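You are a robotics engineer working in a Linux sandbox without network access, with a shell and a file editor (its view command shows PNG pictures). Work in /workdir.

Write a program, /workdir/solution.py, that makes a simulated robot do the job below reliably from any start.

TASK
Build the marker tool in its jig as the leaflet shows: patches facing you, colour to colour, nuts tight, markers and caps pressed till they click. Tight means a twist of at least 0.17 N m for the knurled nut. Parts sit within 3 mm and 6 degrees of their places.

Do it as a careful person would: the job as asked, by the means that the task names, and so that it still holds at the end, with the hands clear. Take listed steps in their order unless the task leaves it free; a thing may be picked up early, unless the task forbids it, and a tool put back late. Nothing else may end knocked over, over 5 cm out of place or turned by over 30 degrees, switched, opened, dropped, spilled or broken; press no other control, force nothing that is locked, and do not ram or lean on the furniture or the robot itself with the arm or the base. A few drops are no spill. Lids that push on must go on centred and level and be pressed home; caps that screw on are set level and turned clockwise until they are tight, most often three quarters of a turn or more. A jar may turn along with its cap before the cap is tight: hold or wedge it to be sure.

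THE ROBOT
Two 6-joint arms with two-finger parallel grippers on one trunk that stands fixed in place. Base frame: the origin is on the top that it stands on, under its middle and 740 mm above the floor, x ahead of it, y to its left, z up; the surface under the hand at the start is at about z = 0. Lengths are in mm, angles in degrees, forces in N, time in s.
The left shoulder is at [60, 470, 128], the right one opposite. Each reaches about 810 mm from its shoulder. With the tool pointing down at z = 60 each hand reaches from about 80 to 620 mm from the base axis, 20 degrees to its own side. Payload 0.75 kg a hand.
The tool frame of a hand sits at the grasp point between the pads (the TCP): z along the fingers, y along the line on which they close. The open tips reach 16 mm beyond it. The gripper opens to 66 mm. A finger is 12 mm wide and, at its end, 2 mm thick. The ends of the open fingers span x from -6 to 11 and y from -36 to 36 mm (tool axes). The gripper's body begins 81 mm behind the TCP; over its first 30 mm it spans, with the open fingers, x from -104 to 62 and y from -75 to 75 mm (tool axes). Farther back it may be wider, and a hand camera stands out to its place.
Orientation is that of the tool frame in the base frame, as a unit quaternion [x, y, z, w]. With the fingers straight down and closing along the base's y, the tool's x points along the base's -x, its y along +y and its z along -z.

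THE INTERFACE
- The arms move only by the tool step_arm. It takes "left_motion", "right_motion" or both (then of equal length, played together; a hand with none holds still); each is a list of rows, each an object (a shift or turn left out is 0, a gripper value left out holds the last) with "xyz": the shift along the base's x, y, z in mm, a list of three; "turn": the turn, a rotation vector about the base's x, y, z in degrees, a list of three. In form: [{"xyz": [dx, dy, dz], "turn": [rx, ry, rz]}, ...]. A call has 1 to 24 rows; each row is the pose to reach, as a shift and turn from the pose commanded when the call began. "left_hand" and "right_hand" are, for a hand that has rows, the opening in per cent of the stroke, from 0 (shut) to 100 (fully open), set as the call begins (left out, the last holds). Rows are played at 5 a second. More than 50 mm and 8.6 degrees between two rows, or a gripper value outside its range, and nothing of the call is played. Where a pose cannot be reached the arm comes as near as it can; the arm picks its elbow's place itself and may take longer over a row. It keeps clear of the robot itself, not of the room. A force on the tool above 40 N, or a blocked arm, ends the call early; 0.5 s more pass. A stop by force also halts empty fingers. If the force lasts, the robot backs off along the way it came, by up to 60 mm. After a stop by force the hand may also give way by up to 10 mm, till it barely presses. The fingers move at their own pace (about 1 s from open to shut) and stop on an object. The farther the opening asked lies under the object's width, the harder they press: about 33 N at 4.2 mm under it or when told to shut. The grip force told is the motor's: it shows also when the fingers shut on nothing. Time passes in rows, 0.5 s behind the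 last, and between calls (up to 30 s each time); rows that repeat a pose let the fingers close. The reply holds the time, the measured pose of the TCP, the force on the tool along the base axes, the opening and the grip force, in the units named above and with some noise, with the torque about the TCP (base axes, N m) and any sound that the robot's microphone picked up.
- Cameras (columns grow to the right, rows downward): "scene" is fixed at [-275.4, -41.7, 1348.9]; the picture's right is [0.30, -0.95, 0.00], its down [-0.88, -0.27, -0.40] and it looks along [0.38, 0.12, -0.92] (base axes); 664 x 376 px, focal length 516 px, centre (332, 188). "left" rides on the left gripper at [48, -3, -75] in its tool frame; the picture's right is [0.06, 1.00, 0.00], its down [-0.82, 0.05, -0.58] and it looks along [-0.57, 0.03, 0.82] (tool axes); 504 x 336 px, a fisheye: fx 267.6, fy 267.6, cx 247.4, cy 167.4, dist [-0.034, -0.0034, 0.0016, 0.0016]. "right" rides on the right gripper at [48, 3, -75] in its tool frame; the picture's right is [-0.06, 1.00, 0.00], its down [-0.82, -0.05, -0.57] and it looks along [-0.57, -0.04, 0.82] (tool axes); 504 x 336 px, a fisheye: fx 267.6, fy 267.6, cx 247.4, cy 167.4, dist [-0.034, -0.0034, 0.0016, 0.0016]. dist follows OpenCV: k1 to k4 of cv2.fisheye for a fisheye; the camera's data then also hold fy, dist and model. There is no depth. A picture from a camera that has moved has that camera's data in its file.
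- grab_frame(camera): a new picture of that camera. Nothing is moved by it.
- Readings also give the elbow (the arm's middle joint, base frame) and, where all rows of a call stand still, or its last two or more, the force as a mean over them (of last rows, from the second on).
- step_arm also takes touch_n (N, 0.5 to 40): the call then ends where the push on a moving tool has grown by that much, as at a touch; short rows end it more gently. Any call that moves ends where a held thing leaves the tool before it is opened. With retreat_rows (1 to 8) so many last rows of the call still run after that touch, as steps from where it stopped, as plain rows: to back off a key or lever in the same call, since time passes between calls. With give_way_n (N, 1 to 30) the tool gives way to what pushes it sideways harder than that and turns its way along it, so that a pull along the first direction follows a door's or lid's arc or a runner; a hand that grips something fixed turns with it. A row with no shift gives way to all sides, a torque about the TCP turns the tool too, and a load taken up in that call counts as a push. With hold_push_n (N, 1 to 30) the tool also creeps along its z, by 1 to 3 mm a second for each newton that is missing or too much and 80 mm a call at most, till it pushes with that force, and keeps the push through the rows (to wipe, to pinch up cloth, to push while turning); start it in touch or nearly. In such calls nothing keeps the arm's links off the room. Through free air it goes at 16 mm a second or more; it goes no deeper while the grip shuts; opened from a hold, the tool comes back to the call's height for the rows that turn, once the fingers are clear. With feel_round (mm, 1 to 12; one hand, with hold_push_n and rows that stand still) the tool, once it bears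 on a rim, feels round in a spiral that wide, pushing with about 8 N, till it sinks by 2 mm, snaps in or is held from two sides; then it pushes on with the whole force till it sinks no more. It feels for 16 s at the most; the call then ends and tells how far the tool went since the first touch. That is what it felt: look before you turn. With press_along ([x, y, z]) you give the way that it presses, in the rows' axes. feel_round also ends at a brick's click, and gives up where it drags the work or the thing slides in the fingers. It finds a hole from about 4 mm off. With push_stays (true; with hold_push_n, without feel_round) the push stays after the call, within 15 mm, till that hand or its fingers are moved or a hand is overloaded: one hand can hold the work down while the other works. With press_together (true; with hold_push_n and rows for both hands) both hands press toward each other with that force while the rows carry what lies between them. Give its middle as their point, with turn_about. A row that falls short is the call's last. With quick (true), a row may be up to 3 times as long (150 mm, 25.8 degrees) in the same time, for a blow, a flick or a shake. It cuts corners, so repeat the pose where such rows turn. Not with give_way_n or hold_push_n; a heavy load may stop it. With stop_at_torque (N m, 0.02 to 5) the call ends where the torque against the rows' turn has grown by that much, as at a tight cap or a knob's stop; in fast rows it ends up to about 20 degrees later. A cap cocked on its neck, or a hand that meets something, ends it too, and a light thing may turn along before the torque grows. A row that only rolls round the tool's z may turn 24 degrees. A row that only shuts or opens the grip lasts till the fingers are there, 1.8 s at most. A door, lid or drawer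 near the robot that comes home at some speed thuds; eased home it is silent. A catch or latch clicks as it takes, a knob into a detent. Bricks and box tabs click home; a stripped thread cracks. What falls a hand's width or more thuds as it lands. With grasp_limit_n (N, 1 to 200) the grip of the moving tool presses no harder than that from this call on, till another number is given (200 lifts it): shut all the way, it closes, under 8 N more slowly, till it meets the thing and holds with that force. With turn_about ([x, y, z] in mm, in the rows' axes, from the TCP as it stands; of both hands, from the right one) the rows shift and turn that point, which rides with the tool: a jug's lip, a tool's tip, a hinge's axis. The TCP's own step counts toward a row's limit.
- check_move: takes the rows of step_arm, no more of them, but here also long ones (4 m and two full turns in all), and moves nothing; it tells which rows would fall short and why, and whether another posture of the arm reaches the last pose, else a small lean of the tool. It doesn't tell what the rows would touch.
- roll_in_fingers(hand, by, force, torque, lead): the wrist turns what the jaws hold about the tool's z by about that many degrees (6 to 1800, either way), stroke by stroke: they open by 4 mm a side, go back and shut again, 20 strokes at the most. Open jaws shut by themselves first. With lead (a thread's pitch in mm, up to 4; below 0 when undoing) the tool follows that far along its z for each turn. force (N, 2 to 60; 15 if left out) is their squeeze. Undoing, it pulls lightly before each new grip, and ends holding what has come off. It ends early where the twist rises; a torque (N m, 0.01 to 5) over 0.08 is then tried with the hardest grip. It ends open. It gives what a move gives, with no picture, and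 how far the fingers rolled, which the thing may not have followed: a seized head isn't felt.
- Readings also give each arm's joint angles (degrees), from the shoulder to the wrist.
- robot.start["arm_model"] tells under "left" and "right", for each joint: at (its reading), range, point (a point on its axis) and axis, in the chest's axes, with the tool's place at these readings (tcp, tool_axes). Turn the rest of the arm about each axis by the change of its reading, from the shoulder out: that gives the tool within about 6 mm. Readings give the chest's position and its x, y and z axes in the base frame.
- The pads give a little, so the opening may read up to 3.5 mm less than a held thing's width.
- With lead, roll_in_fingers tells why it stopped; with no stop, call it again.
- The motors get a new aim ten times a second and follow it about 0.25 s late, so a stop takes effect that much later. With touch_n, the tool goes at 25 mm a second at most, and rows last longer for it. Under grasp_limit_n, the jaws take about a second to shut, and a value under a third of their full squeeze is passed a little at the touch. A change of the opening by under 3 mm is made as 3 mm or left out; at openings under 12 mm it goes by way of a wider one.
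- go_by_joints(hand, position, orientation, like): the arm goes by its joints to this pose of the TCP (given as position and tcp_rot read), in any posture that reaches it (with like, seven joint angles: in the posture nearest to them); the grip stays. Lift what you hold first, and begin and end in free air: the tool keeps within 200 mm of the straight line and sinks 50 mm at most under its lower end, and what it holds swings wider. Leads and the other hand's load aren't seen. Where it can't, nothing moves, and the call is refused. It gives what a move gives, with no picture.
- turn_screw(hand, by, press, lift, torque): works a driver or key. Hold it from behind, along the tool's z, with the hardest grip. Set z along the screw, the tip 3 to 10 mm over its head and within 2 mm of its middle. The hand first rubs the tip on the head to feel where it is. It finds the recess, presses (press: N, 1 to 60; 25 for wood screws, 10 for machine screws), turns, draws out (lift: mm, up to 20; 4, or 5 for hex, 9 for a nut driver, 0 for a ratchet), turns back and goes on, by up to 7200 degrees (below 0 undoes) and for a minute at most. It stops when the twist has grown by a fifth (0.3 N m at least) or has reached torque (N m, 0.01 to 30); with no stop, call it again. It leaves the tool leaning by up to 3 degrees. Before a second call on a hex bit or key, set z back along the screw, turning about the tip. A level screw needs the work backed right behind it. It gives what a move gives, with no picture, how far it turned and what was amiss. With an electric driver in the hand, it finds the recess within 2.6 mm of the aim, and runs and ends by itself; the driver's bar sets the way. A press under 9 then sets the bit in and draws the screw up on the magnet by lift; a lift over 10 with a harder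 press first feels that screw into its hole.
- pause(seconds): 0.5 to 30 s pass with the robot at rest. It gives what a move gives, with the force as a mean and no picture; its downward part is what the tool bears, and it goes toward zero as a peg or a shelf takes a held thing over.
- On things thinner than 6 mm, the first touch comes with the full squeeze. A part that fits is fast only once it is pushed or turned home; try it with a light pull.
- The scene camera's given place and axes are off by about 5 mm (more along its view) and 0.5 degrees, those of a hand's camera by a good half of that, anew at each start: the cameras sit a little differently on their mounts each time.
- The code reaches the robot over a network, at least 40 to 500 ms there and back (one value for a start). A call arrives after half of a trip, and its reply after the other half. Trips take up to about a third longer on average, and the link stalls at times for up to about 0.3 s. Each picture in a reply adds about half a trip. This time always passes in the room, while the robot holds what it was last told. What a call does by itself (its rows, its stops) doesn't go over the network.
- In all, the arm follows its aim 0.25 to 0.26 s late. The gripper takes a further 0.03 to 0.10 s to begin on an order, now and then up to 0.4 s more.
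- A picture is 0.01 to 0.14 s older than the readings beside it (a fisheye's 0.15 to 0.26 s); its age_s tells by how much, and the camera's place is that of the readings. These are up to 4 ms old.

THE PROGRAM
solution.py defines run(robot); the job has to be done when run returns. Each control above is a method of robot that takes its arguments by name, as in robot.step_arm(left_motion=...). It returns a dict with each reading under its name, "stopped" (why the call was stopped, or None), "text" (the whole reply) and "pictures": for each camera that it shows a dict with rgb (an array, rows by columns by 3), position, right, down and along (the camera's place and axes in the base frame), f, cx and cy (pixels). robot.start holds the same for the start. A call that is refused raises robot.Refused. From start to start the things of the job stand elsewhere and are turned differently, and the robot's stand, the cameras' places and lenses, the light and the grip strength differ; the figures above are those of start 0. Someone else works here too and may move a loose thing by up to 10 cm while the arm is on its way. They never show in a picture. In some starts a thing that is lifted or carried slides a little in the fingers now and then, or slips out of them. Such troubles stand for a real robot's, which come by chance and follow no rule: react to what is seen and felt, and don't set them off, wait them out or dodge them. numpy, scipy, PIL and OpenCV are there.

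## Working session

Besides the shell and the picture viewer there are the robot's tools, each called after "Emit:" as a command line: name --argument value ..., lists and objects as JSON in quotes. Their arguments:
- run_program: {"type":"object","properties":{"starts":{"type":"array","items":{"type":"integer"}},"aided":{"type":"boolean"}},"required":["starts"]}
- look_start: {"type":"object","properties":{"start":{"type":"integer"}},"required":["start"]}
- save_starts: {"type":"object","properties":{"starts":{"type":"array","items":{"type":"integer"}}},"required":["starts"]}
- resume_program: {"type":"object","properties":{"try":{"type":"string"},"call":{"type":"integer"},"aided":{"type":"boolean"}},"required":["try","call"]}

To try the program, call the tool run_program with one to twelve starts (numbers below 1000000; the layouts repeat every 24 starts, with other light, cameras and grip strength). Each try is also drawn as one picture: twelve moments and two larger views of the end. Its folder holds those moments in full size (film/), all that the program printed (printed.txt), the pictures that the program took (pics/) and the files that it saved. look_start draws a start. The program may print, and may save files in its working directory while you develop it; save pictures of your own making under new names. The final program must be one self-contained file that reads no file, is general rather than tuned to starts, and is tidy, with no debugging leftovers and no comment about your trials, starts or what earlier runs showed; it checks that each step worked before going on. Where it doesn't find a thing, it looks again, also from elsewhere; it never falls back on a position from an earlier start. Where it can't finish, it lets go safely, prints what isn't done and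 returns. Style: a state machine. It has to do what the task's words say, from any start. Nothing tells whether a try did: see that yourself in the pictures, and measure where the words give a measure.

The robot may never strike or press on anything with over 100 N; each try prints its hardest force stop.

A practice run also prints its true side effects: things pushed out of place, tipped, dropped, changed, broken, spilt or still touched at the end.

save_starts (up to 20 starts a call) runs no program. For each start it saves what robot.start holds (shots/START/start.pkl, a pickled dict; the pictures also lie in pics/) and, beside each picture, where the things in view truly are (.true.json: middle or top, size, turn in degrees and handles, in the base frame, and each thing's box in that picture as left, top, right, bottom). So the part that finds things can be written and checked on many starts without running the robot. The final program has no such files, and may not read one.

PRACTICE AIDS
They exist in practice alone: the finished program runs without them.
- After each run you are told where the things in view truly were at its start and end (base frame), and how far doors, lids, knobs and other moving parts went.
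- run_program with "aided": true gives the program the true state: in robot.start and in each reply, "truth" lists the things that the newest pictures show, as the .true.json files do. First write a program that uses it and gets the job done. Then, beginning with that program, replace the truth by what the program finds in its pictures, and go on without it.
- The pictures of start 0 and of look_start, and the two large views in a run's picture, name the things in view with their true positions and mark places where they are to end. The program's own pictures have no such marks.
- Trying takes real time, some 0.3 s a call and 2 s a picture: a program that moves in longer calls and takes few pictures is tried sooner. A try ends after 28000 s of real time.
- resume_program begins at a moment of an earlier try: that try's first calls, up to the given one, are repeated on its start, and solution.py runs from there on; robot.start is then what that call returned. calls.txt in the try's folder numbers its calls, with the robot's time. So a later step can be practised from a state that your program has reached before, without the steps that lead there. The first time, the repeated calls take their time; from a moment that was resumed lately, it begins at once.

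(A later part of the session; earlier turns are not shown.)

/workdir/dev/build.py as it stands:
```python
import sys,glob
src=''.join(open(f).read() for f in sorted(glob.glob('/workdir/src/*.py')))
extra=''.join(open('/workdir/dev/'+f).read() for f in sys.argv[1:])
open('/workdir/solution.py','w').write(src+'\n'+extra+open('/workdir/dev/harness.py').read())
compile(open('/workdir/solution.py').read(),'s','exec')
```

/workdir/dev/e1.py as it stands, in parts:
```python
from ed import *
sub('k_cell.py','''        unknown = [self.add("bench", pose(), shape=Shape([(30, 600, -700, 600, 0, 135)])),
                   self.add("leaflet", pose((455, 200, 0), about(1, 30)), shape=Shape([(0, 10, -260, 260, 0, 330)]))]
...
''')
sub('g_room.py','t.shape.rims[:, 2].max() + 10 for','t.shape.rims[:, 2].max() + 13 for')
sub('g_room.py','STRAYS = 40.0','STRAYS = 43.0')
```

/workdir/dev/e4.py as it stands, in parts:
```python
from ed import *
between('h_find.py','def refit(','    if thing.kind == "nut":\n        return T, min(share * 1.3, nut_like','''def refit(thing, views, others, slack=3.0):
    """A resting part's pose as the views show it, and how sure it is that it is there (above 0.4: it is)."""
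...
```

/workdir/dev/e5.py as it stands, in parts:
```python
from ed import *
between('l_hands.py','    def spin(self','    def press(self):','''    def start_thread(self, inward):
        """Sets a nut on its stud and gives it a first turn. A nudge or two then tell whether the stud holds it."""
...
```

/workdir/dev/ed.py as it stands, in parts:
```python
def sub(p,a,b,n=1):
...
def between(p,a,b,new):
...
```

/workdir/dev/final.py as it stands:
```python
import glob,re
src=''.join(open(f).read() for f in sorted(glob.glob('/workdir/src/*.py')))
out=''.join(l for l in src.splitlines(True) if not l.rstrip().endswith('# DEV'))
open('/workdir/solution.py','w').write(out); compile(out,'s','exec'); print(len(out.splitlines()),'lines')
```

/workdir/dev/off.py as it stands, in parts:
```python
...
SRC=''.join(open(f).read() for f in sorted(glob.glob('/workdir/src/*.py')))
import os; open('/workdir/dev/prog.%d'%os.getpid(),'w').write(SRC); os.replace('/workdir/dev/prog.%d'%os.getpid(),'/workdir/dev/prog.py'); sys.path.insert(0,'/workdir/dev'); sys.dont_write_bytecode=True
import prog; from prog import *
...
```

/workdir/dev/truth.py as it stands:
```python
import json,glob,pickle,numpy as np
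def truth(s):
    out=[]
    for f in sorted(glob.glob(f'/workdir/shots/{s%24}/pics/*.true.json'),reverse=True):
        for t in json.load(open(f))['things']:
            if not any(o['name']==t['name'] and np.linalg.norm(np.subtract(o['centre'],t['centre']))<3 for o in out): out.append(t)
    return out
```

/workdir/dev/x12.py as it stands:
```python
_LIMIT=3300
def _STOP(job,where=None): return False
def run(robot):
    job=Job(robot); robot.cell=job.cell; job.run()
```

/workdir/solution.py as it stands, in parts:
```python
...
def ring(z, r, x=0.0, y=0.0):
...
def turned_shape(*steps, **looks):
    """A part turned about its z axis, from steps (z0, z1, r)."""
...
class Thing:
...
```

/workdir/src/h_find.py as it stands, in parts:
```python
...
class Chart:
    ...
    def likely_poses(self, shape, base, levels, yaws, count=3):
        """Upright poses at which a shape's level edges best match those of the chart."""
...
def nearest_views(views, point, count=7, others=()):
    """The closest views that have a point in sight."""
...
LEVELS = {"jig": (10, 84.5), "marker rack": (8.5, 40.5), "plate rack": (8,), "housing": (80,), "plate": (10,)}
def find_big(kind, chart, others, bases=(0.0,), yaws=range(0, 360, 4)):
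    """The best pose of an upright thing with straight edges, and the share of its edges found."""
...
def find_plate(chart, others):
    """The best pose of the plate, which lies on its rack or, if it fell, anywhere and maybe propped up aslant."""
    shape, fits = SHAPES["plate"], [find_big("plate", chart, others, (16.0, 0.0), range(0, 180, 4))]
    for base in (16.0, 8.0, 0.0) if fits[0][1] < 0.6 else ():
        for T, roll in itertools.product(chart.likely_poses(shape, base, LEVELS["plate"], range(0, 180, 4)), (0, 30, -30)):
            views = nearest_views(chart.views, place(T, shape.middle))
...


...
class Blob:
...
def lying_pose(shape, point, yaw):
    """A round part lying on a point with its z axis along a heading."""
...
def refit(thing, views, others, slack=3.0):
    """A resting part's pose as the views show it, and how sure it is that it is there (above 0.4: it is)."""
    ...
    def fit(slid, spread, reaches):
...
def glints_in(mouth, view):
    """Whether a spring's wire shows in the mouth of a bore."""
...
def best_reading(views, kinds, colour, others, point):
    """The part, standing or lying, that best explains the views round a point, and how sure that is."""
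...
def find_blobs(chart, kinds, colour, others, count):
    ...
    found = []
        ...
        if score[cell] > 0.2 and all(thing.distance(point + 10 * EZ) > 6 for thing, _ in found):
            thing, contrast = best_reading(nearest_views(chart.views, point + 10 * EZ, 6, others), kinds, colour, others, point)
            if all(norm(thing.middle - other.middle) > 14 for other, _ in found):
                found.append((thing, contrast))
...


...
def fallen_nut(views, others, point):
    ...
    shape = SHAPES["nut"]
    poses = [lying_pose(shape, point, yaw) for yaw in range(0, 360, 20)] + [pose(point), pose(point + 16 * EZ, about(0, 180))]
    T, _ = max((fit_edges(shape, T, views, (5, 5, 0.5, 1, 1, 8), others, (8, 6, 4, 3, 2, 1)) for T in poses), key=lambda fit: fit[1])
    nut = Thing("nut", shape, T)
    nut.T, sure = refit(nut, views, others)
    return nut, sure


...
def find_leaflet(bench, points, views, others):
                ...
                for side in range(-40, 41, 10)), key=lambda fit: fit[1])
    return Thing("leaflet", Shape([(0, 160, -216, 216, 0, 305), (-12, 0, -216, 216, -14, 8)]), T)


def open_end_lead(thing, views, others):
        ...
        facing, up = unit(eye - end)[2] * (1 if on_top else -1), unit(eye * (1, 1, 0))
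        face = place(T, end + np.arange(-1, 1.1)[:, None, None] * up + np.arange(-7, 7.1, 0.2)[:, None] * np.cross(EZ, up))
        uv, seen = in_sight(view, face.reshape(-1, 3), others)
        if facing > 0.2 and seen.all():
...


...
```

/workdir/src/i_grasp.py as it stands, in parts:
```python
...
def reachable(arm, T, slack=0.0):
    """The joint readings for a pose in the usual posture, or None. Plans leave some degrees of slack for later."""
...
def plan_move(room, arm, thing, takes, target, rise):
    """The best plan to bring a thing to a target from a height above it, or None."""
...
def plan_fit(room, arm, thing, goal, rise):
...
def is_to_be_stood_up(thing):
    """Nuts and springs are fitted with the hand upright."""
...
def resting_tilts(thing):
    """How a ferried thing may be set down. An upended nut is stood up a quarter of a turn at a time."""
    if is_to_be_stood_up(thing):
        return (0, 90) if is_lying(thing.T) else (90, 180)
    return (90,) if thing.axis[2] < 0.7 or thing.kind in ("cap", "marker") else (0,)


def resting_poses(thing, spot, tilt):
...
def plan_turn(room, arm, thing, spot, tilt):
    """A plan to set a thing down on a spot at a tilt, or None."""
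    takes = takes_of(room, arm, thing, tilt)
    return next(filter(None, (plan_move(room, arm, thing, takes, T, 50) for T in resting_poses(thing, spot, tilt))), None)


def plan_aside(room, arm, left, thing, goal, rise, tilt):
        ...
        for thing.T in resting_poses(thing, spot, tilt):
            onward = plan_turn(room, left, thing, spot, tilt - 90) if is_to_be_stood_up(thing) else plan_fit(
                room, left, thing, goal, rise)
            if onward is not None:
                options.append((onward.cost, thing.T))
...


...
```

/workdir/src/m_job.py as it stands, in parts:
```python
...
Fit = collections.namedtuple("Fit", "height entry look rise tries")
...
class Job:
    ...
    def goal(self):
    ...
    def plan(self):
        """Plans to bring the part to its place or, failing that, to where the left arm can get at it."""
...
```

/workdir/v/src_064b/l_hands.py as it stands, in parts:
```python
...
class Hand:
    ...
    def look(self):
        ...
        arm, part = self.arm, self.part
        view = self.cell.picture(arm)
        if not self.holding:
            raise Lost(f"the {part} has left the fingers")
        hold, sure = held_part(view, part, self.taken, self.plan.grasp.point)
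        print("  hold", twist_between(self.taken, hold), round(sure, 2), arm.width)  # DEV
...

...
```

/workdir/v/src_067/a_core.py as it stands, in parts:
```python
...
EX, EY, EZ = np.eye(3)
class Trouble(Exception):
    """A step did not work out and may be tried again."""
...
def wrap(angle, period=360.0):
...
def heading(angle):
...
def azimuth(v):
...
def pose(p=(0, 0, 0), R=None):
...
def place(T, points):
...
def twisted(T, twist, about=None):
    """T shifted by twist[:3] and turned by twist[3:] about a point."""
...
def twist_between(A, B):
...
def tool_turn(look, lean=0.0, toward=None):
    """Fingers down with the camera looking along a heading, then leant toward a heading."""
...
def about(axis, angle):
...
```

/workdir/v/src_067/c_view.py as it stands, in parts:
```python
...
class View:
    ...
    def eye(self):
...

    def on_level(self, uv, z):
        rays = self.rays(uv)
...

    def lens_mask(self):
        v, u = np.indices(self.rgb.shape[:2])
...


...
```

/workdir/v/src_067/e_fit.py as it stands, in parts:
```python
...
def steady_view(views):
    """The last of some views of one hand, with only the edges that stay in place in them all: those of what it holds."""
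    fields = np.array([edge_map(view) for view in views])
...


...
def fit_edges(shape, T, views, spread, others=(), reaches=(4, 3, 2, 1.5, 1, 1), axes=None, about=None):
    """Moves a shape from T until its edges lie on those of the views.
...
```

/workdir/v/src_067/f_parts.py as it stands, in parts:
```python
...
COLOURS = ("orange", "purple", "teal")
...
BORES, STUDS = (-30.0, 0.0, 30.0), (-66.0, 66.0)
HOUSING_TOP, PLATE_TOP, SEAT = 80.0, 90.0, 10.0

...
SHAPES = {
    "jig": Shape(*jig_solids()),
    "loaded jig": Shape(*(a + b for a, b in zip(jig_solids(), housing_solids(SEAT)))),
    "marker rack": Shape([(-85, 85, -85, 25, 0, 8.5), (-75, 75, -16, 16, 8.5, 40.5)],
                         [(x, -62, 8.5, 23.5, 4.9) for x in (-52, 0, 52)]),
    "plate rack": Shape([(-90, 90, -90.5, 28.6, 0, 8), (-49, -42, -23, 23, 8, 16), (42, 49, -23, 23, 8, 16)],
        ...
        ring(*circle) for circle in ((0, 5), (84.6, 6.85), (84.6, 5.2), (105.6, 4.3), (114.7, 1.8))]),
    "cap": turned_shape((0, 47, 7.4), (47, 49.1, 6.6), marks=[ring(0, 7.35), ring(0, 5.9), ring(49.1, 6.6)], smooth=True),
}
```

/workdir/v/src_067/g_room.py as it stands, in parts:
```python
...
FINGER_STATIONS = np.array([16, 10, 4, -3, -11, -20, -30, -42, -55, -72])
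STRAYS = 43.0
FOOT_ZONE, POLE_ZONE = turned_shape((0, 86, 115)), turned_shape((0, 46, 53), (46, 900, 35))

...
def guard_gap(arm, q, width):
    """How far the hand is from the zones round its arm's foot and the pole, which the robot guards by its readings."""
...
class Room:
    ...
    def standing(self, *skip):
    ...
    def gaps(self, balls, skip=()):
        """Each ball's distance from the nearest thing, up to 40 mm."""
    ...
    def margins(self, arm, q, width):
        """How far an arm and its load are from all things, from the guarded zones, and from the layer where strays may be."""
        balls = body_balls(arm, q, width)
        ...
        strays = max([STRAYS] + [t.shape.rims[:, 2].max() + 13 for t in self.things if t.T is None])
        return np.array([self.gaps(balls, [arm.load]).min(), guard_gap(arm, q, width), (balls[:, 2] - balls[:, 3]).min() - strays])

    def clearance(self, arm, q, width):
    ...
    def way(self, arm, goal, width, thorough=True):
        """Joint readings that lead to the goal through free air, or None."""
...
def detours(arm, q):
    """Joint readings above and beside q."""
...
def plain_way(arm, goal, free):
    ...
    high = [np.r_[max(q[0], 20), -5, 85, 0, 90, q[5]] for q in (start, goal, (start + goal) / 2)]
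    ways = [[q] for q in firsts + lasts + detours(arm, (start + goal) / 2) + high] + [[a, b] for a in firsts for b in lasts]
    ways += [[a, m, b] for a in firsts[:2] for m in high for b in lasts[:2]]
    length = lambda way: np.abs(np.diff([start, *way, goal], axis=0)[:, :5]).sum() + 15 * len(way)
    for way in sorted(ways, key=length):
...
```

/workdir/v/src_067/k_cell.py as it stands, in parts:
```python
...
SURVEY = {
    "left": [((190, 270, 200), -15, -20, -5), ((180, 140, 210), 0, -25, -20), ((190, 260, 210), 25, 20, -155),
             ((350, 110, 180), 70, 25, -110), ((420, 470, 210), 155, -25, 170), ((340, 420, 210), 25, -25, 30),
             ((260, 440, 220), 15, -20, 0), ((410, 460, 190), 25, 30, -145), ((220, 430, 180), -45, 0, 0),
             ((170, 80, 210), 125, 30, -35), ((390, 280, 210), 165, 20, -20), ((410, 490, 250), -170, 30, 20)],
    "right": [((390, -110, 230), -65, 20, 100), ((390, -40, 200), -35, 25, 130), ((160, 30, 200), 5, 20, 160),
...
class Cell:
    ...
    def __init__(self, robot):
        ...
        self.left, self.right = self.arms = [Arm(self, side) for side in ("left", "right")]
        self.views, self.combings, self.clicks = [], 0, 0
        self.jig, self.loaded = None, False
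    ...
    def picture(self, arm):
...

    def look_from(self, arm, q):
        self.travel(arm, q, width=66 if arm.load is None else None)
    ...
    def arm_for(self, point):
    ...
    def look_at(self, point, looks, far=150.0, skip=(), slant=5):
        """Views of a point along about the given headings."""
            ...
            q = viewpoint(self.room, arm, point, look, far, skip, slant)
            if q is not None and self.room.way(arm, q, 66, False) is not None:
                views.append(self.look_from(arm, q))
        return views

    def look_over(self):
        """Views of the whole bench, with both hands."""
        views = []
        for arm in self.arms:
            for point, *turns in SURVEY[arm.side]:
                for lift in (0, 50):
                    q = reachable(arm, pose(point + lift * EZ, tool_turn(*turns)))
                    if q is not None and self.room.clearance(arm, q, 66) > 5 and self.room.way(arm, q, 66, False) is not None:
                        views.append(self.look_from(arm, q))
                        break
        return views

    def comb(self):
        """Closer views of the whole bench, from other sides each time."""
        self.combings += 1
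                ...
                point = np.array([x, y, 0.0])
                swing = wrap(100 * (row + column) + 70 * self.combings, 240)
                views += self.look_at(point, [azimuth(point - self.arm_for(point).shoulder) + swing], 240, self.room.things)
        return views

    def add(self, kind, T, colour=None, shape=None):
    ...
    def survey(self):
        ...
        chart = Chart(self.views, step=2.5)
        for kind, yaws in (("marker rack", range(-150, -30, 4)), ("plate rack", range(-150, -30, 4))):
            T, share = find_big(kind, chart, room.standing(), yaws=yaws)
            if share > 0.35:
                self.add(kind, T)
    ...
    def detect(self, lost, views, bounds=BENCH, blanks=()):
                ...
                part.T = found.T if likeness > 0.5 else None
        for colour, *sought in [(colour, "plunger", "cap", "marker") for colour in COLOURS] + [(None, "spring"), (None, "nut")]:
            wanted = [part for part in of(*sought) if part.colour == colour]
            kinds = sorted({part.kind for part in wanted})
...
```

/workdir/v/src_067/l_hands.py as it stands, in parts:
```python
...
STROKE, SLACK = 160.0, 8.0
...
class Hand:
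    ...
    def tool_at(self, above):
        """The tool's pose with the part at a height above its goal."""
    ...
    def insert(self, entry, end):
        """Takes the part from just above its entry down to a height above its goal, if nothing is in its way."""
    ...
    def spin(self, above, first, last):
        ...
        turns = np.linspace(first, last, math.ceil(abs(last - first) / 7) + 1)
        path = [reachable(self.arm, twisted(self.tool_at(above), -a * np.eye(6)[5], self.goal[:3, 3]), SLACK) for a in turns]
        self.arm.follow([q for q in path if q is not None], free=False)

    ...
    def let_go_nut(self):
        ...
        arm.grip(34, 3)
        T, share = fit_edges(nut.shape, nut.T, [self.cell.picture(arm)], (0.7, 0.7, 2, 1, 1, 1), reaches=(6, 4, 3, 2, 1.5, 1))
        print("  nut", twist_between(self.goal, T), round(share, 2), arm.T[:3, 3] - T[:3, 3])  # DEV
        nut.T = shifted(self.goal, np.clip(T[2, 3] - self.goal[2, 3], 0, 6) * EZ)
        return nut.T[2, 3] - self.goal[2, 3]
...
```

```bash
cd /workdir/src; cat m_job.py
```

```text
# ------------------------------------------------------------------- the job

# For each kind: its height in the housing when let go; how far above that it enters, is first looked at and is
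# carried; and how often it is tried in one grip.
Fit = collections.namedtuple("Fit", "height entry look rise tries")
FITS = {"housing": Fit(0, 10, 26, 90, 6), "spring": Fit(64.5, 15.5, 31.5, 45, 1), "plunger": Fit(46.5, 33.5, 49.5, 65, 4),
        "plate": Fit(80, 18, 34, 50, 6), "nut": Fit(90, 8, 24, 40, 4), "marker": Fit(56, 40, 56, 65, math.inf),
        "cap": Fit(142, 20, 46, 60, 4)}
FASTENED = ("nut", "marker", "cap")
MOST_TROUBLES = 9
# Where a part is tried after it has caught, along the line of sight and across it.
RETRIES = ((0, 0), (0, 0), (1, 0), (-1, 0), (0, -0.9), (0, 0.9), (1.9, 0), (-1.9, 0), (1, -1), (-1, 1), (-1, -1), (1, 1))
NEARER = {"spring": 0.3, "plunger": 0.3}  # how much nearer to the camera a bore is aimed at than it is seen


class Step:
    """A part, and where along the housing it belongs."""

    def __init__(self, part, x=0.0):
        self.part, self.x = part, x
        self.done = self.let_in = self.lost = False
        self.troubles = self.catches = self.put_off = 0
        self.blanks = []


class Job:
    """The state machine. Each state is a method that returns the next one."""

    def __init__(self, robot):
        self.cell = cell = Cell(robot)
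        self.room = cell.room
        coloured = lambda kind: [Step(cell.add(kind, None, colour), x) for colour, x in zip(COLOURS, BORES)][::-1]
        self.steps = ([Step(cell.add("housing", None))] + [Step(cell.add("spring", None), x) for x in BORES]
                      + coloured("plunger") + [Step(cell.add("plate", None))]
                      + [Step(cell.add("nut", None), x) for x in STUDS] + coloured("marker") + coloured("cap"))
        self.step, self.housing = self.steps[0], self.steps[0].part
        self.hand = self.trouble = None
        self.aside = False

    def run(self):
        state = self.survey
        for _ in range(60 * len(self.steps)):
            try:
                state = state()
            except (Trouble, self.cell.robot.Refused) as trouble:
                print(f"trouble: {trouble}")
                self.trouble, state = trouble, self.recover
            if state is None:
                break
        undone = [str(step.part) for step in self.steps if not step.done]
        print("not done: " + ", ".join(undone) if undone else "the marker tool is built")

    @property
    def part(self):
        return self.step.part

    @property
    def goal(self):
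        frame = self.housing.T if self.steps[0].done else self.cell.jig.T @ pose(SEAT * EZ)
        return frame @ pose((self.step.x, 0, FITS[self.part.kind].height))

    @property
    def anchor(self):
        """The thing that takes the part. Under the plate too little of the housing shows, so a nut goes by the jig."""
        if self.part.kind in ("housing", "nut"):
            return self.cell.jig
        kind = {"marker": "plunger", "cap": "marker"}.get(self.part.kind, "housing")
        return next(s.part for s in self.steps if s.part.kind == kind and s.part.colour in (None, self.part.colour))

    def survey(self):
        parts = [step.part for step in self.steps]
        self.cell.survey()
        self.cell.detect(parts, self.cell.views)
        print([str(s.part) for s in self.steps if s.part.T is None])  # DEV
        self.cell.fill_rack([part for part in parts if part.kind == "marker"])
        return self.choose

    def choose(self):
        self.hand = None
        _keep(self.cell.robot, self, str(self.step and self.step.part))  # DEV
        pending = [step for step in self.steps if not step.done]
        if not pending:
            return self.finish
        pending.sort(key=lambda step: (list(FITS).index(step.part.kind), step.put_off))
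        unseen = [step for step in pending if step.part.T is None and step.troubles < 2]
        in_the_way = [step for step in pending[1:] if pending[0].part is self.housing and self.on_jig(step.part)]
        self.step = (unseen + in_the_way + pending)[0]
        self.aside = self.step is not pending[0]
        if _STOP(self): return None  # DEV
        return self.search if self.step.lost or self.part.T is None else self.inspect

    def is_at_goal(self, aside, above):
        """Whether the part stands within some way of its place's axis, and no more than some way above it."""
        off = self.part.T[:3, 3] - self.goal[:3, 3]
        return not self.aside and norm(off[:2]) < aside and -10 < off[2] < above and not is_lying(self.part.T)

    def on_jig(self, part):
        return part.T is not None and np.all(np.abs(place(inverse(self.cell.jig.T), part.middle)[:2]) < (105, 50))

    def search(self):
        """Looks for the part round where it was last seen, then all over the bench for all that is missing."""
        cell, part, step = self.cell, self.part, self.step
        if part.T is not None:
            x, y, _ = point = part.middle * (1, 1, 0)
            out = azimuth(point - cell.arm_for(point).shoulder)
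            views = cell.look_at(point, out + np.array([-80, -25, 25, 80]), 230, self.room.things)
            cell.detect([part], views, (x - 140, x + 140, y - 140, y + 140), step.blanks)
        if part.T is None:
            missing = [s.part for s in self.steps if not s.done and s.part.T is None]
            cell.detect(missing, cell.comb(), blanks=step.blanks)
        if part.T is None:
            step.troubles += 1
            raise Trouble(f"the {part} was not found")
        print("  found", part, part.middle)  # DEV
        step.lost = False
        return self.choose

    def inspect(self):
        """Looks closely at a spring, which shows faintly, and at the ends of a part that lies."""
        cell, part, others = self.cell, self.part, self.room.standing(self.part)
        point = np.r_[part.middle[:2], support(others, part.middle[:2])]
        if part.kind == "spring":
            out = azimuth(point - cell.arm_for(point).shoulder)
            views = cell.look_at(part.middle, (out - 50, out + 50), skip=[part], slant=22)
        elif is_lying(part.T):
            views = [view for z, look in ((0, 0), (2 * part.shape.middle[2], 180)) for view in
                     cell.look_at(place(part.T, z * EZ), [azimuth(part.axis) + look], skip=[part], slant=22)]
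        else:
            return self.plan
        if part.kind in ("spring", "nut"):
            found, sure = best_reading(views, (part.kind,), None, others, point)
            T = found.T
        else:
            T, sure = refit(part, views, others)
        print("  inspect", part, place(T, part.shape.middle), T[:3, 2], len(views), round(sure, 2))  # DEV
        if sure < 0.4:
            self.step.blanks += [part.middle] * (part.kind == "spring")
            raise Lost(f"the {part} is not where it was thought to be")
        part.T = T
        if part.kind in ("plunger", "cap") and open_end_lead(part, views, others) < 0:
            part.T = end_for_end(part)
        return self.plan

    def plan(self):
        """Plans to bring the part to its place or, failing that, to where the left arm can get at it."""
        cell, part, rise = self.cell, self.part, FITS[self.part.kind].rise
        self.room.cramped = False
        plan = None if self.aside or is_to_be_stood_up(part) else plan_fit(self.room, cell.left, part, self.goal, rise)
        peers = [step for step in self.steps if step.part.kind == part.kind and not step.done]
        if plan is None and part.kind == "marker" and not self.aside and self.step.put_off < len(peers) - 1:
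            self.step.put_off += 1
            return self.choose
        self.aside = plan is None
        arms = sorted(cell.arms, key=lambda arm: norm(part.middle - arm.shoulder))
        for self.room.cramped, tilt, arm in itertools.product((False, True), resting_tilts(part), arms):
            plan = plan or plan_aside(self.room, arm, cell.left, part, self.goal, rise, tilt)
        if plan is None:
            self.step.put_off += 1
            raise Lost(f"there is no way to take the {part}")
        print(part, plan.arm.side, "aside" * self.aside, "cost %.1f lean %.0f" % (plan.cost, angle_between(plan.grasp.hold[:3, 2], -EZ)), plan.opening, plan.release)  # DEV
        self.hand = Hand(cell, part, plan)
        return self.pick

    def pick(self):
        self.hand.pick()
        if self.part.kind in FASTENED and self.is_at_goal(3, 7):
            self.hand.resume()
            return self.screw if self.part.kind == "nut" else self.press
        self.hand.lift()
        return self.set_aside if self.aside else self.fit

    def set_aside(self):
        self.hand.set_down(self.hand.plan.target, self.hand.plan.release)
        return self.choose

    def put_back(self):
        """A part may turn in the fingers where it catches, so in time it is taken anew."""
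        self.hand.setbacks = -2  # so that, should this fail, it is tried at its place again
        self.hand.put_back()
        return self.choose

    def fit(self):
        hand, kind = self.hand, self.part.kind
        _, entry, look, rise, _ = FITS[kind]
        stations = [look * EZ, (entry + 4) * EZ]
        if kind == "plate":  # it hides the housing from straight above
            stations.insert(0, look * EZ - 45 * self.housing.T[:3, 1])
        offset = np.subtract(RETRIES[self.step.catches % len(RETRIES)], (NEARER.get(kind, 0), 0))
        hand.carry(hand.plan.target, rise)
        hand.align(stations, self.anchor, offset)
        if hand.setbacks and hand.turned > 5 and kind != "marker":
            hand.withdraw(rise)
            return self.put_back
        if _STOP(self, "aligned"): return None  # DEV
        if kind == "housing":
            hand.enter(entry, 7)
            hand.sink(-3)
        elif kind == "nut":
            hand.start_thread(-np.sign(self.step.x) * self.housing.T[:3, 0])
            return self.screw
        else:
            hand.insert(entry, 4 * (kind in FASTENED))
        return self.press if kind in FASTENED else self.let_go

    def press(self):
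        if not self.hand.press():
            self.hand.release()
            raise Trouble(f"the {self.part} did not click")
        return self.let_go

    def screw(self):
        self.hand.screw()
        return self.let_go

    def let_go(self):
        self.step.let_in = True
        self.hand.release()
        return self.check

    def check(self):
        """Makes sure by sight that the part is in its place."""
        cell, part, step = self.cell, self.part, self.step
        self.hand = None
        if part.kind == "spring":
            return self.check_spring
        goal, others = self.goal, self.room.standing(part)
        part.T = max(spins_of(part, goal), key=lambda T: np.trace(T[:3, :3].T @ part.T[:3, :3]))
        views = [] if part is self.housing else [cell.picture(cell.left)]
        for looks in ((-50, 50), (-90, 0)) if part is self.housing else ((), (-50, 50)):
            views += cell.look_at(part.middle + 10 * EZ, looks, 170, self.room.things, 22)
            for view in views:
                view.set_pose(inverse(cell.drift([view])) @ view.T)
            T, share = seated_pose(part, views, others)
            print("  check", twist_between(part.T, T), round(share, 2))  # DEV
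            if part is self.housing and share > 0.3 and patches_lead(T, views, others) < 0:
                part.T = T @ flat_pose(0, 0, 0, 180)
                raise Trouble("the housing has its patches to the back")
            off = T[:3, 3] - goal[:3, 3]
            seated = norm(off[:2]) < 2.8 and -5 < off[2] < 2.8 and angle_between(T[:3, 2], goal[:3, 2]) < 4
            if share > 0.3 and seated and (step.let_in or part.kind not in FASTENED):
                part.T = flat_pose(*T[:2, 3], SEAT, yaw_of(T)) if part is self.housing else part.T
                step.done = cell.loaded = True
                return self.choose
        step.let_in = False
        if share > 0.3:
            part.T = T
            raise Trouble(f"the {part} is not seated")
        raise Lost(f"the {part} is not in its place")

    def check_spring(self):
        """Looks for the wire in the bore. In deep shade none shows; then it must have been let go inside."""
        cell, mouth = self.cell, self.housing.T @ pose((self.step.x, 0, HOUSING_TOP))
        seen = glints_in(mouth, cell.picture(cell.left))
        for look in (-60, 10, 80):
            seen = seen or any(glints_in(mouth, view) for view in cell.look_at(mouth[:3, 3], [look], 150, self.room.things, -12))
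        print("  glints", seen)  # DEV
        if not seen and not self.step.let_in:
            raise Lost("the spring is not in its bore")
        self.part.T, self.step.done = None, True
        return self.choose

    def recover(self):
        """Gets the hand clear, and goes on from what it holds."""
        step, hand, caught = self.step, self.hand, isinstance(self.trouble, Caught)
        step.catches += caught
        step.troubles += not caught or step.catches > 1.5 * len(RETRIES)
        if step.troubles > MOST_TROUBLES:
            return {1: self.give_up, 2: self.give_up, 3: self.finish}.get(step.troubles - MOST_TROUBLES)
        if self.cell.jig is None:
            return self.survey
        taken = hand is not None and hand.taken is not None
        if hand is not None and not taken:
            self.room.shunned.append(hand.plan.source @ inverse(hand.plan.grasp.hold))
        if hand is not None and hand.withdraw(FITS[self.part.kind].rise):
            hand.setbacks += 1 if caught else 2
            if hand.setbacks >= FITS[self.part.kind].tries:
                return self.put_back
            return self.set_aside if self.aside else self.fit
        if taken and self.is_at_goal(30, 90):
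            return self.check
        step.lost = taken or isinstance(self.trouble, Lost)
        if step.lost and self.part.T is not None:
            self.part.T = shifted(self.part.T, (10 - place(self.part.T, self.part.shape.rims)[:, 2].min()) * EZ)
        return self.choose

    def give_up(self):
        """Puts back a part that is still in the hand."""
        hand = self.hand
        if hand is not None and hand.withdraw(FITS[self.part.kind].rise):
            hand.put_back()
        return self.finish

    def finish(self):
        for arm in self.cell.arms:
            self.cell.park(arm)
        return None


def run(robot):
    Job(robot).run()
```

```bash
cd /workdir; cp -r src v/src_068pre; cat dev/ed.py; cat > /tmp/unused.py <<'E'
import ast,sys,collections,re
src=open(sys.argv[1]).read(); t=ast.parse(src)
loads=collections.Counter(); attrs=collections.Counter(); astores=collections.Counter()
for n in ast.walk(t):
    if isinstance(n,ast.Name) and isinstance(n.ctx,ast.Load): loads[n.id]+=1
    if isinstance(n,ast.Attribute): (attrs if isinstance(n.ctx,ast.Load) else astores)[n.attr]+=1
for n in t.body:
    if isinstance(n,(ast.FunctionDef,ast.ClassDef)) and not loads[n.name]: print('unused top',n.name)
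    if isinstance(n,ast.Assign):
        for x in ast.walk(n):
            if isinstance(x,ast.Name) and isinstance(x.ctx,ast.Store) and not loads[x.id]: print('unused const',x.id)
    if isinstance(n,ast.ClassDef):
        for m in n.body:
            if isinstance(m,ast.FunctionDef) and not attrs[m.name] and m.name[:2]!='__': print('unused method',n.name,m.name)
    if isinstance(n,(ast.Import,ast.ImportFrom)):
        for a in n.names:
            if not loads[a.asname or a.name]: print('unused import',a.name)
for a in astores:
    if not attrs[a]: print('attr never read',a)
for f in ast.walk(t):
    if isinstance(f,ast.FunctionDef):
        ld={x.id for x in ast.walk(f) if isinstance(x,ast.Name) and isinstance(x.ctx,ast.Load)}
        st={x.id for x in ast.walk(f) if isinstance(x,ast.Name) and isinstance(x.ctx,ast.Store)}|{a.arg for a in f.args.args}
        u=st-ld-{'_','self'}
        if u: print('unused local',f.name,u)
for i,l in enumerate(src.splitlines(),1):
    if len(l)>120: print('long',i,len(l),l.strip()[:60])
E
cp solution.py v/solution_067dev.py; python3 dev/final.py; python3 /tmp/unused.py solution.py
```

```text
def sub(p,a,b,n=1):
    p='/workdir/src/'+p; s=open(p).read(); assert s.count(a)>=1,(p,a); assert n==0 or s.count(a)==1,('many',p,a); open(p,'w').write(s.replace(a,b))
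def between(p,a,b,new):
    p='/workdir/src/'+p; s=open(p).read(); i=s.index(a); j=s.index(b,i+1) if b else len(s); open(p,'w').write(s[:i]+new+s[j:])
2563 lines
unused method View on_level
unused const PLATE_TOP
unused local let_go_nut {'share'}
long 784 121 """The last of some views of one hand, with only the edges t
long 905 122 "cap": turned_shape((0, 47, 7.4), (47, 49.1, 6.6), marks=[ri
long 971 126 """How far an arm and its load are from all things, from the
long 977 131 return np.array([self.gaps(balls, [arm.load]).min(), guard_g
long 1030 124 ways = [[q] for q in firsts + lasts + detours(arm, (start + 
long 1155 123 for T, roll in itertools.product(chart.likely_poses(shape, b
long 1448 128 thing, contrast = best_reading(nearest_views(chart.views, po
long 1471 126 poses = [lying_pose(shape, point, yaw) for yaw in range(0, 3
long 1472 133 T, _ = max((fit_edges(shape, T, views, (5, 5, 0.5, 1, 1, 8),
long 1514 121 T, _ = max((fit_edges(sheet, T @ pose((0, side, 0)), views, 
long 1528 123 face = place(T, end + np.arange(-1, 1.1)[:, None, None] * up
long 1769 122 return next(filter(None, (plan_move(room, arm, thing, takes,
long 1891 126 if q is not None and self.room.clearance(arm, q, 66) > 5 and
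long 1904 124 views += self.look_at(point, [azimuth(point - self.arm_for(p
long 1978 128 for colour, *sought in [(colour, "plunger", "cap", "marker")
long 2151 125 path = [reachable(self.arm, twisted(self.tool_at(above), -a 
long 2196 126 T, share = fit_edges(nut.shape, nut.T, [self.cell.picture(ar
long 2278 122 FITS = {"housing": Fit(0, 10, 26, 90, 6), "spring": Fit(64.5
long 2284 121 RETRIES = ((0, 0), (0, 0), (1, 0), (-1, 0), (0, -0.9), (0, 0
long 2519 129 seen = seen or any(glints_in(mouth, view) for view in cell.l
```

```bash
cd /workdir/dev; grep -n "on_level\|PLATE_TOP" *.py | head; cat > /tmp/t1.py <<'E'
import sys; sys.path.insert(0,'/workdir/dev')
from ed import *
s=open('/workdir/src/a_core.py').read()
open('/workdir/src/a_core.py','w').write('''"""Builds the marker tool in its jig.

Both hands first look over the bench. Their pictures calibrate the arms and give the places of the jig and the parts.
The left arm then fits the parts in the leaflet's order: housing, springs, plungers, plate, nuts, markers, caps.
A part that it cannot reach or fit as it lies is first set down elsewhere. Each part is measured in the fingers, lined
up with its place by sight, and checked there; one that is not where it should be is looked for and taken again.

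The state machine is the class Job, at the end.
"""

'''+s)
between('c_view.py','    def on_level(','    def lens_mask','')
sub('f_parts.py','HOUSING_TOP, PLATE_TOP, SEAT = 80.0, 90.0, 10.0','HOUSING_TOP, SEAT = 80.0, 10.0')
sub('e_fit.py','"""The last of some views of one hand, with only the edges that stay in place in them all: those of what it holds."""',
 '"""The last of some views of one hand, with only the edges that stay in place: those of what it holds."""')
sub('f_parts.py','''turned_shape((0, 47, 7.4), (47, 49.1, 6.6), marks=[ring(0, 7.35), ring(0, 5.9), ring(49.1, 6.6)], smooth=True),''',
 '''turned_shape((0, 47, 7.4), (47, 49.1, 6.6), smooth=True, marks=[
        ring(*circle) for circle in ((0, 7.35), (0, 5.9), (49.1, 6.6))]),''')
sub('g_room.py','"""How far an arm and its load are from all things, from the guarded zones, and from the layer where strays may be."""',
 '"""How far an arm and its load are from all things, from the guarded zones, and from where strays may be."""')
sub('g_room.py','''        return np.array([self.gaps(balls, [arm.load]).min(), guard_gap(arm, q, width), (balls[:, 2] - balls[:, 3]).min() - strays])''',
'''        lowest = (balls[:, 2] - balls[:, 3]).min()
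        return np.array([self.gaps(balls, [arm.load]).min(), guard_gap(arm, q, width), lowest - strays])''')
sub('g_room.py','''    ways = [[q] for q in firsts + lasts + detours(arm, (start + goal) / 2) + high] + [[a, b] for a in firsts for b in lasts]
''','''    ways = [[q] for q in firsts + lasts + detours(arm, (start + goal) / 2) + high]
    ways += [[a, b] for a in firsts for b in lasts]
''')
sub('g_room.py','STRAYS = 43.0\n','STRAYS = 43.0  # the height up to which a loose part may be anywhere\n')
sub('h_find.py','''    shape, fits = SHAPES["plate"], [find_big("plate", chart, others, (16.0, 0.0), range(0, 180, 4))]
''','''    shape, yaws = SHAPES["plate"], range(0, 180, 4)
    fits = [find_big("plate", chart, others, (16.0, 0.0), yaws)]
''')
sub('h_find.py','chart.likely_poses(shape, base, LEVELS["plate"], range(0, 180, 4)), (0, 30, -30))','chart.likely_poses(shape, base, LEVELS["plate"], yaws), (0, 30, -30))')
sub('h_find.py','''            thing, contrast = best_reading(nearest_views(chart.views, point + 10 * EZ, 6, others), kinds, colour, others, point)
''','''            views = nearest_views(chart.views, point + 10 * EZ, 6, others)
            thing, contrast = best_reading(views, kinds, colour, others, point)
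''')
between('h_find.py','    poses = [lying_pose(shape, point, yaw) for yaw in range(0, 360, 20)]','    nut.T, sure = refit(nut','''    poses = [lying_pose(shape, point, yaw) for yaw in range(0, 360, 20)]
    poses += [pose(point), pose(point + 16 * EZ, about(0, 180))]
    fits = [fit_edges(shape, T, views, (5, 5, 0.5, 1, 1, 8), others, (8, 6, 4, 3, 2, 1)) for T in poses]
    nut = Thing("nut", shape, max(fits, key=lambda fit: fit[1])[0])
''')
between('h_find.py','    T, _ = max((fit_edges(sheet','    return Thing("leaflet"','''    fits = [fit_edges(sheet, T @ pose(side * EY), views, (1, 8, 4, 0.3, 0.3, 0.3), others, (5, 3, 1.5), T[:3, :3])
            for side in range(-40, 41, 10)]
    T, _ = max(fits, key=lambda fit: fit[1])
''')
sub('h_find.py','''        face = place(T, end + np.arange(-1, 1.1)[:, None, None] * up + np.arange(-7, 7.1, 0.2)[:, None] * np.cross(EZ, up))
''','''        line = np.arange(-7, 7.1, 0.2)[:, None] * np.cross(EZ, up)
        face = place(T, end + np.arange(-1, 1.1)[:, None, None] * up + line)
''')
sub('i_grasp.py','''    return next(filter(None, (plan_move(room, arm, thing, takes, T, 50) for T in resting_poses(thing, spot, tilt))), None)
''','''    plans = (plan_move(room, arm, thing, takes, T, 50) for T in resting_poses(thing, spot, tilt))
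    return next(filter(None, plans), None)
''')
sub('i_grasp.py','''            onward = plan_turn(room, left, thing, spot, tilt - 90) if is_to_be_stood_up(thing) else plan_fit(
                room, left, thing, goal, rise)
''','''            if is_to_be_stood_up(thing):
                onward = plan_turn(room, left, thing, spot, tilt - 90)
            else:
                onward = plan_fit(room, left, thing, goal, rise)
''')
sub('k_cell.py','self.views, self.combings, self.clicks = [], 0, 0','self.surveys = self.combings = self.clicks = 0\n        self.views = []')
between('k_cell.py','    def look_over(self):','    def comb(self)','''    def look_over(self):
        """Views of the whole bench with both hands, from other places each time."""
        views, aside = [], min(self.surveys, 1) * 35 * heading(140 * self.surveys)
        self.surveys += 1
        for arm in self.arms:
            for point, *turns in SURVEY[arm.side]:
                for lift in (0, 50):
                    q = reachable(arm, pose(point + aside + lift * EZ, tool_turn(*turns)))
                    if self.can_go(arm, q) and self.room.clearance(arm, q, 66) > 5:
                        views.append(self.look_from(arm, q))
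                        break
        return views

''')
sub('k_cell.py','''            if q is not None and self.room.way(arm, q, 66, False) is not None:
''','''            if self.can_go(arm, q):
''')
sub('k_cell.py','''    def look_from(self, arm, q):''','''    def can_go(self, arm, q):
        return q is not None and self.room.way(arm, q, 66, False) is not None

    def look_from(self, arm, q):''')
sub('k_cell.py','''                swing = wrap(100 * (row + column) + 70 * self.combings, 240)
                views += self.look_at(point, [azimuth(point - self.arm_for(point).shoulder) + swing], 240, self.room.things)
''','''                swing = wrap(100 * (row + column) + 70 * self.combings, 240)
                look = azimuth(point - self.arm_for(point).shoulder) + swing
                views += self.look_at(point, [look], 240, self.room.things)
''')
sub('k_cell.py','''        for colour, *sought in [(colour, "plunger", "cap", "marker") for colour in COLOURS] + [(None, "spring"), (None, "nut")]:
''','''        coloured = [(colour, "plunger", "cap", "marker") for colour in COLOURS]
        for colour, *sought in coloured + [(None, "spring"), (None, "nut")]:
''')
sub('k_cell.py','''        for kind, yaws in (("marker rack", range(-150, -30, 4)), ("plate rack", range(-150, -30, 4))):
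            T, share = find_big(kind, chart, room.standing(), yaws=yaws)
''','''        for kind in ("marker rack", "plate rack"):
            T, share = find_big(kind, chart, room.standing(), yaws=range(-150, -30, 4))
''')
sub('l_hands.py','''        path = [reachable(self.arm, twisted(self.tool_at(above), -a * np.eye(6)[5], self.goal[:3, 3]), SLACK) for a in turns]
''','''        poses = [twisted(self.tool_at(above), -a * np.eye(6)[5], self.goal[:3, 3]) for a in turns]
        path = [reachable(self.arm, T, SLACK) for T in poses]
''')
sub('l_hands.py','''        T, share = fit_edges(nut.shape, nut.T, [self.cell.picture(arm)], (0.7, 0.7, 2, 1, 1, 1), reaches=(6, 4, 3, 2, 1.5, 1))
        print("  nut", twist_between(self.goal, T), round(share, 2), arm.T[:3, 3] - T[:3, 3])  # DEV
''','''        view = self.cell.picture(arm)
        T, _ = fit_edges(nut.shape, nut.T, [view], (0.7, 0.7, 2, 1, 1, 1), reaches=(6, 4, 3, 2, 1.5, 1))
        print("  nut", twist_between(self.goal, T), round(_, 2), arm.T[:3, 3] - T[:3, 3])  # DEV
''')
between('m_job.py','FITS = {"housing"','FASTENED','''FITS = {
    "housing": Fit(0, 10, 26, 90, 6),
    "spring": Fit(64.5, 15.5, 31.5, 45, 1),
    "plunger": Fit(46.5, 33.5, 49.5, 65, 4),
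    "plate": Fit(80, 18, 34, 50, 6),
    "nut": Fit(90, 8, 24, 40, 4),
    "marker": Fit(56, 40, 56, 65, math.inf),
    "cap": Fit(142, 20, 46, 60, 4),
}
''')
sub('m_job.py','''RETRIES = ((0, 0), (0, 0), (1, 0), (-1, 0), (0, -0.9), (0, 0.9), (1.9, 0), (-1.9, 0), (1, -1), (-1, 1), (-1, -1), (1, 1))''',
'''RETRIES = ((0, 0), (0, 0), (1, 0), (-1, 0), (0, -0.9), (0, 0.9),
           (1.9, 0), (-1.9, 0), (1, -1), (-1, 1), (-1, -1), (1, 1))''')
sub('m_job.py','''            seen = seen or any(glints_in(mouth, view) for view in cell.look_at(mouth[:3, 3], [look], 150, self.room.things, -12))
''','''            views = [] if seen else cell.look_at(mouth[:3, 3], [look], 150, self.room.things, -12)
            seen = seen or any(glints_in(mouth, view) for view in views)
''')
sub('m_job.py','MOST_TROUBLES = 9\n','MOST_TROUBLES, MOST_FERRIES = 9, 5\n')
sub('m_job.py','self.troubles = self.catches = self.put_off = 0','self.troubles = self.catches = self.ferries = self.put_off = 0')
sub('m_job.py','''        self.hand.set_down(self.hand.plan.target, self.hand.plan.release)
        return self.choose
''','''        self.hand.set_down(self.hand.plan.target, self.hand.plan.release)
        self.step.ferries += 1
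        if self.step.ferries > MOST_FERRIES:
            raise Trouble(f"the {self.part} keeps being set aside")
        return self.choose
''')
sub('m_job.py','''            except (Trouble, self.cell.robot.Refused) as trouble:
''','''            except (Trouble, self.cell.robot.Refused, ValueError, cv2.error) as trouble:  # poor views can break a fit
''')
sub('m_job.py','''                print(f"trouble: {trouble}")
''','''                print(f"trouble: {trouble}")
                if isinstance(trouble, (ValueError, cv2.error)): print(_tb.format_exc())  # DEV
''')
E
python3 /tmp/t1.py; cd ..; python3 dev/final.py; python3 /tmp/unused.py solution.py; sed -n 1,60p dev/off.py
```

```text
prog.py:469:    def on_level(self, uv, z):
prog.py:861:HOUSING_TOP, PLATE_TOP, SEAT = 80.0, 90.0, 10.0
2600 lines
import sys,pickle,glob,time,types
import numpy as np
np.set_printoptions(suppress=True,precision=2,linewidth=170)
SRC=''.join(open(f).read() for f in sorted(glob.glob('/workdir/src/*.py')))
import os; open('/workdir/dev/prog.%d'%os.getpid(),'w').write(SRC); os.replace('/workdir/dev/prog.%d'%os.getpid(),'/workdir/dev/prog.py'); sys.path.insert(0,'/workdir/dev'); sys.dont_write_bytecode=True
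import prog; from prog import *
def load(name):
    D=pickle.load(open(f'/workdir/runs/{name}/log.pkl','rb'))
    cell=types.SimpleNamespace(robot=types.SimpleNamespace(start=D['start']))
    arms=[Arm(cell,h) for h in('left','right')]; views=[]
    for n,(c,k,r) in enumerate(D['log']):
        if 'left_position' in r:
            for a in arms: a.take(r)
        if c=='grab_frame' and k['camera']!='scene':
            v=View(arms[k['camera']=='right'],r['pictures'][k['camera']]); v.call=n+1; v.truth=r.get('truth'); views.append(v)
    return arms,views,D
def sheet(ims,cols,f='/workdir/v/a.png'):
    w=max(i.shape[1] for i in ims);h=max(i.shape[0] for i in ims); M=np.zeros((h*((len(ims)+cols-1)//cols),w*cols,3),np.uint8)
    for k,i in enumerate(ims): M[(k//cols)*h:(k//cols)*h+i.shape[0],(k%cols)*w:(k%cols)*w+i.shape[1]]=i if i.ndim==3 else i[...,None]
    cv2.imwrite(f,M[...,::-1])
def ortho(views,o,ex,ey,w,h,s=5,mincos=0.5,grid=10,gain=1.6):
    o,ex,ey=map(lambda a:np.array(a,float),(o,ex,ey)); n=np.cross(ex,ey)
    u,v=np.meshgrid((np.arange(int(w*s))+.5)/s-w/2,h/2-(np.arange(int(h*s))+.5)/s); P=o+u[...,None]*ex+v[...,None]*ey
    L=[sample(V.rgb,V.project(P),cv2.INTER_CUBIC) for V in views if unit(V.eye-o)@n>mincos]
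    A=(255*np.clip(np.median(L,0)*gain/255,0,1)**0.75).astype(np.uint8)
    for x in np.arange(-(w//2//grid)*grid,w/2,grid):
        for y in np.arange(-(h//2//grid)*grid,h/2,grid): cv2.circle(A,(int((x+w/2)*s),int((h/2-y)*s)),1+int(x==0 and y==0),(255,255,0) if x and y else (255,0,0),-1)
    return A
def load19():
    arms,views,D=load('009_start19'); fixes,Ts=pickle.load(open('/workdir/dev/c19.pkl','rb'))
    for a,f in zip(arms,fixes): a.fix[:]=f
    for v in views: v.locate()
    for v,T in zip(views,Ts): v.set_pose(T)
    return arms,views,D
def crop(v,p,r=45,s=4,gain=1.7):
    u=v.project(p) if len(p)==3 else np.array(p); M=np.array([[-s,0,(r+u[0])*s],[0,-s,(r+u[1])*s]])
    A=cv2.warpAffine(v.rgb,M,(2*r*s,2*r*s),flags=cv2.INTER_CUBIC)
    return (255*np.clip(A*gain/255,0,1)**0.75).astype(np.uint8),M
import os
def cal(name,n=None):
    arms,views,D=load(name); f=f'/workdir/runs/{name}/cal.pkl'; views=views[:n]
    if not os.path.exists(f):
        use=[a for a in arms if any(v.arm is a for v in views)]
        pts=calibrate(use,views); pickle.dump(([a.fix for a in arms],[v.T for v in views],pts),open(f,'wb'))
    fixes,Ts,pts=pickle.load(open(f,'rb'))
    for a,x in zip(arms,fixes): a.fix[:]=x
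    for v,T in zip(views,Ts): v.locate(); v.set_pose(T)
    return arms,views,pts
RUNS=['010_start%d'%s for s in(29,32,41,47,33,36)]
def big(r): return [Thing(k,SHAPES[k],T) for k,T in pickle.load(open(f'/workdir/runs/{r}/big.pkl','rb'))]
def to_mine(r):
    from truth import truth
    TR=truth(int(r.split('start')[1])); B={t.kind:t for t in big(r)}
    a=np.array([[t for t in TR if t['name'].endswith(n)][0]['centre'][:2] for n in('housing','plate','orange marker')]); b=np.array([B[k].T[:2,3] for k in('housing','plate','marker rack')])
    A,Bc=a-a.mean(0),b-b.mean(0); th=np.arctan2((A[:,0]*Bc[:,1]-A[:,1]*Bc[:,0]).sum(),(A*Bc).sum()); R=about(2,np.degrees(th))
    T=pose(np.r_[b.mean(0),0]-R@np.r_[a.mean(0),0],R)
    for t in TR: t['p']=place(T,t['centre'])
    return TR
import pickle as _pk
class _U(_pk.Unpickler):
```

```bash
cd /workdir; cat >> dev/harness.py <<'E'
import builtins as _bi
_OUT=[]
def print(*a,**k):
    if not _OUT: _OUT.append(open('dev.txt','w'))
    _bi.print(*a,file=_OUT[0]); _OUT[0].flush()
    if isinstance(a[0],str) and a[0].startswith(('trouble','the marker','not done','real','Trace','WATCH')): _bi.print(*a)
E
sed -i 's/_LIMIT=3300/_LIMIT=1900/' dev/x12.py; python3 dev/build.py x12.py; cd dev; timeout 300 python3 dry.py 2 2>&1 | tail -3; cd ..; grep -h "^real" runs/067*/printed.txt | tr '\n' ';'; cp -r src v/src_068
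```

```text
2 0 28s nut[430, -145, 8] r>aside c6 l0; purple cap[308, 66, 8] l>aside(end) c6 l90
real 1358 s cpu 199 s;real 1571 s cpu 206 s;real 1554 s cpu 227 s;real 1052 s cpu 171 s;real 1315 s cpu 175 s;real 1487 s cpu 193 s;real 1344 s cpu 169 s;real 1438 s cpu 187 s;real 1266 s cpu 165 s;real 1283 s cpu 173 s;real 1368 s cpu 198 s;real 1298 s cpu 175 s;
```

```bash
cd /workdir; sed -i 's/_LIMIT=1900/_LIMIT=2600/' dev/x12.py; python3 dev/build.py x12.py; tail -5 solution.py
```

```text
_OUT=[]
def print(*a,**k):
    if not _OUT: _OUT.append(open('dev.txt','w'))
    _bi.print(*a,file=_OUT[0]); _OUT[0].flush()
    if isinstance(a[0],str) and a[0].startswith(('trouble','the marker','not done','real','Trace','WATCH')): _bi.print(*a)
```

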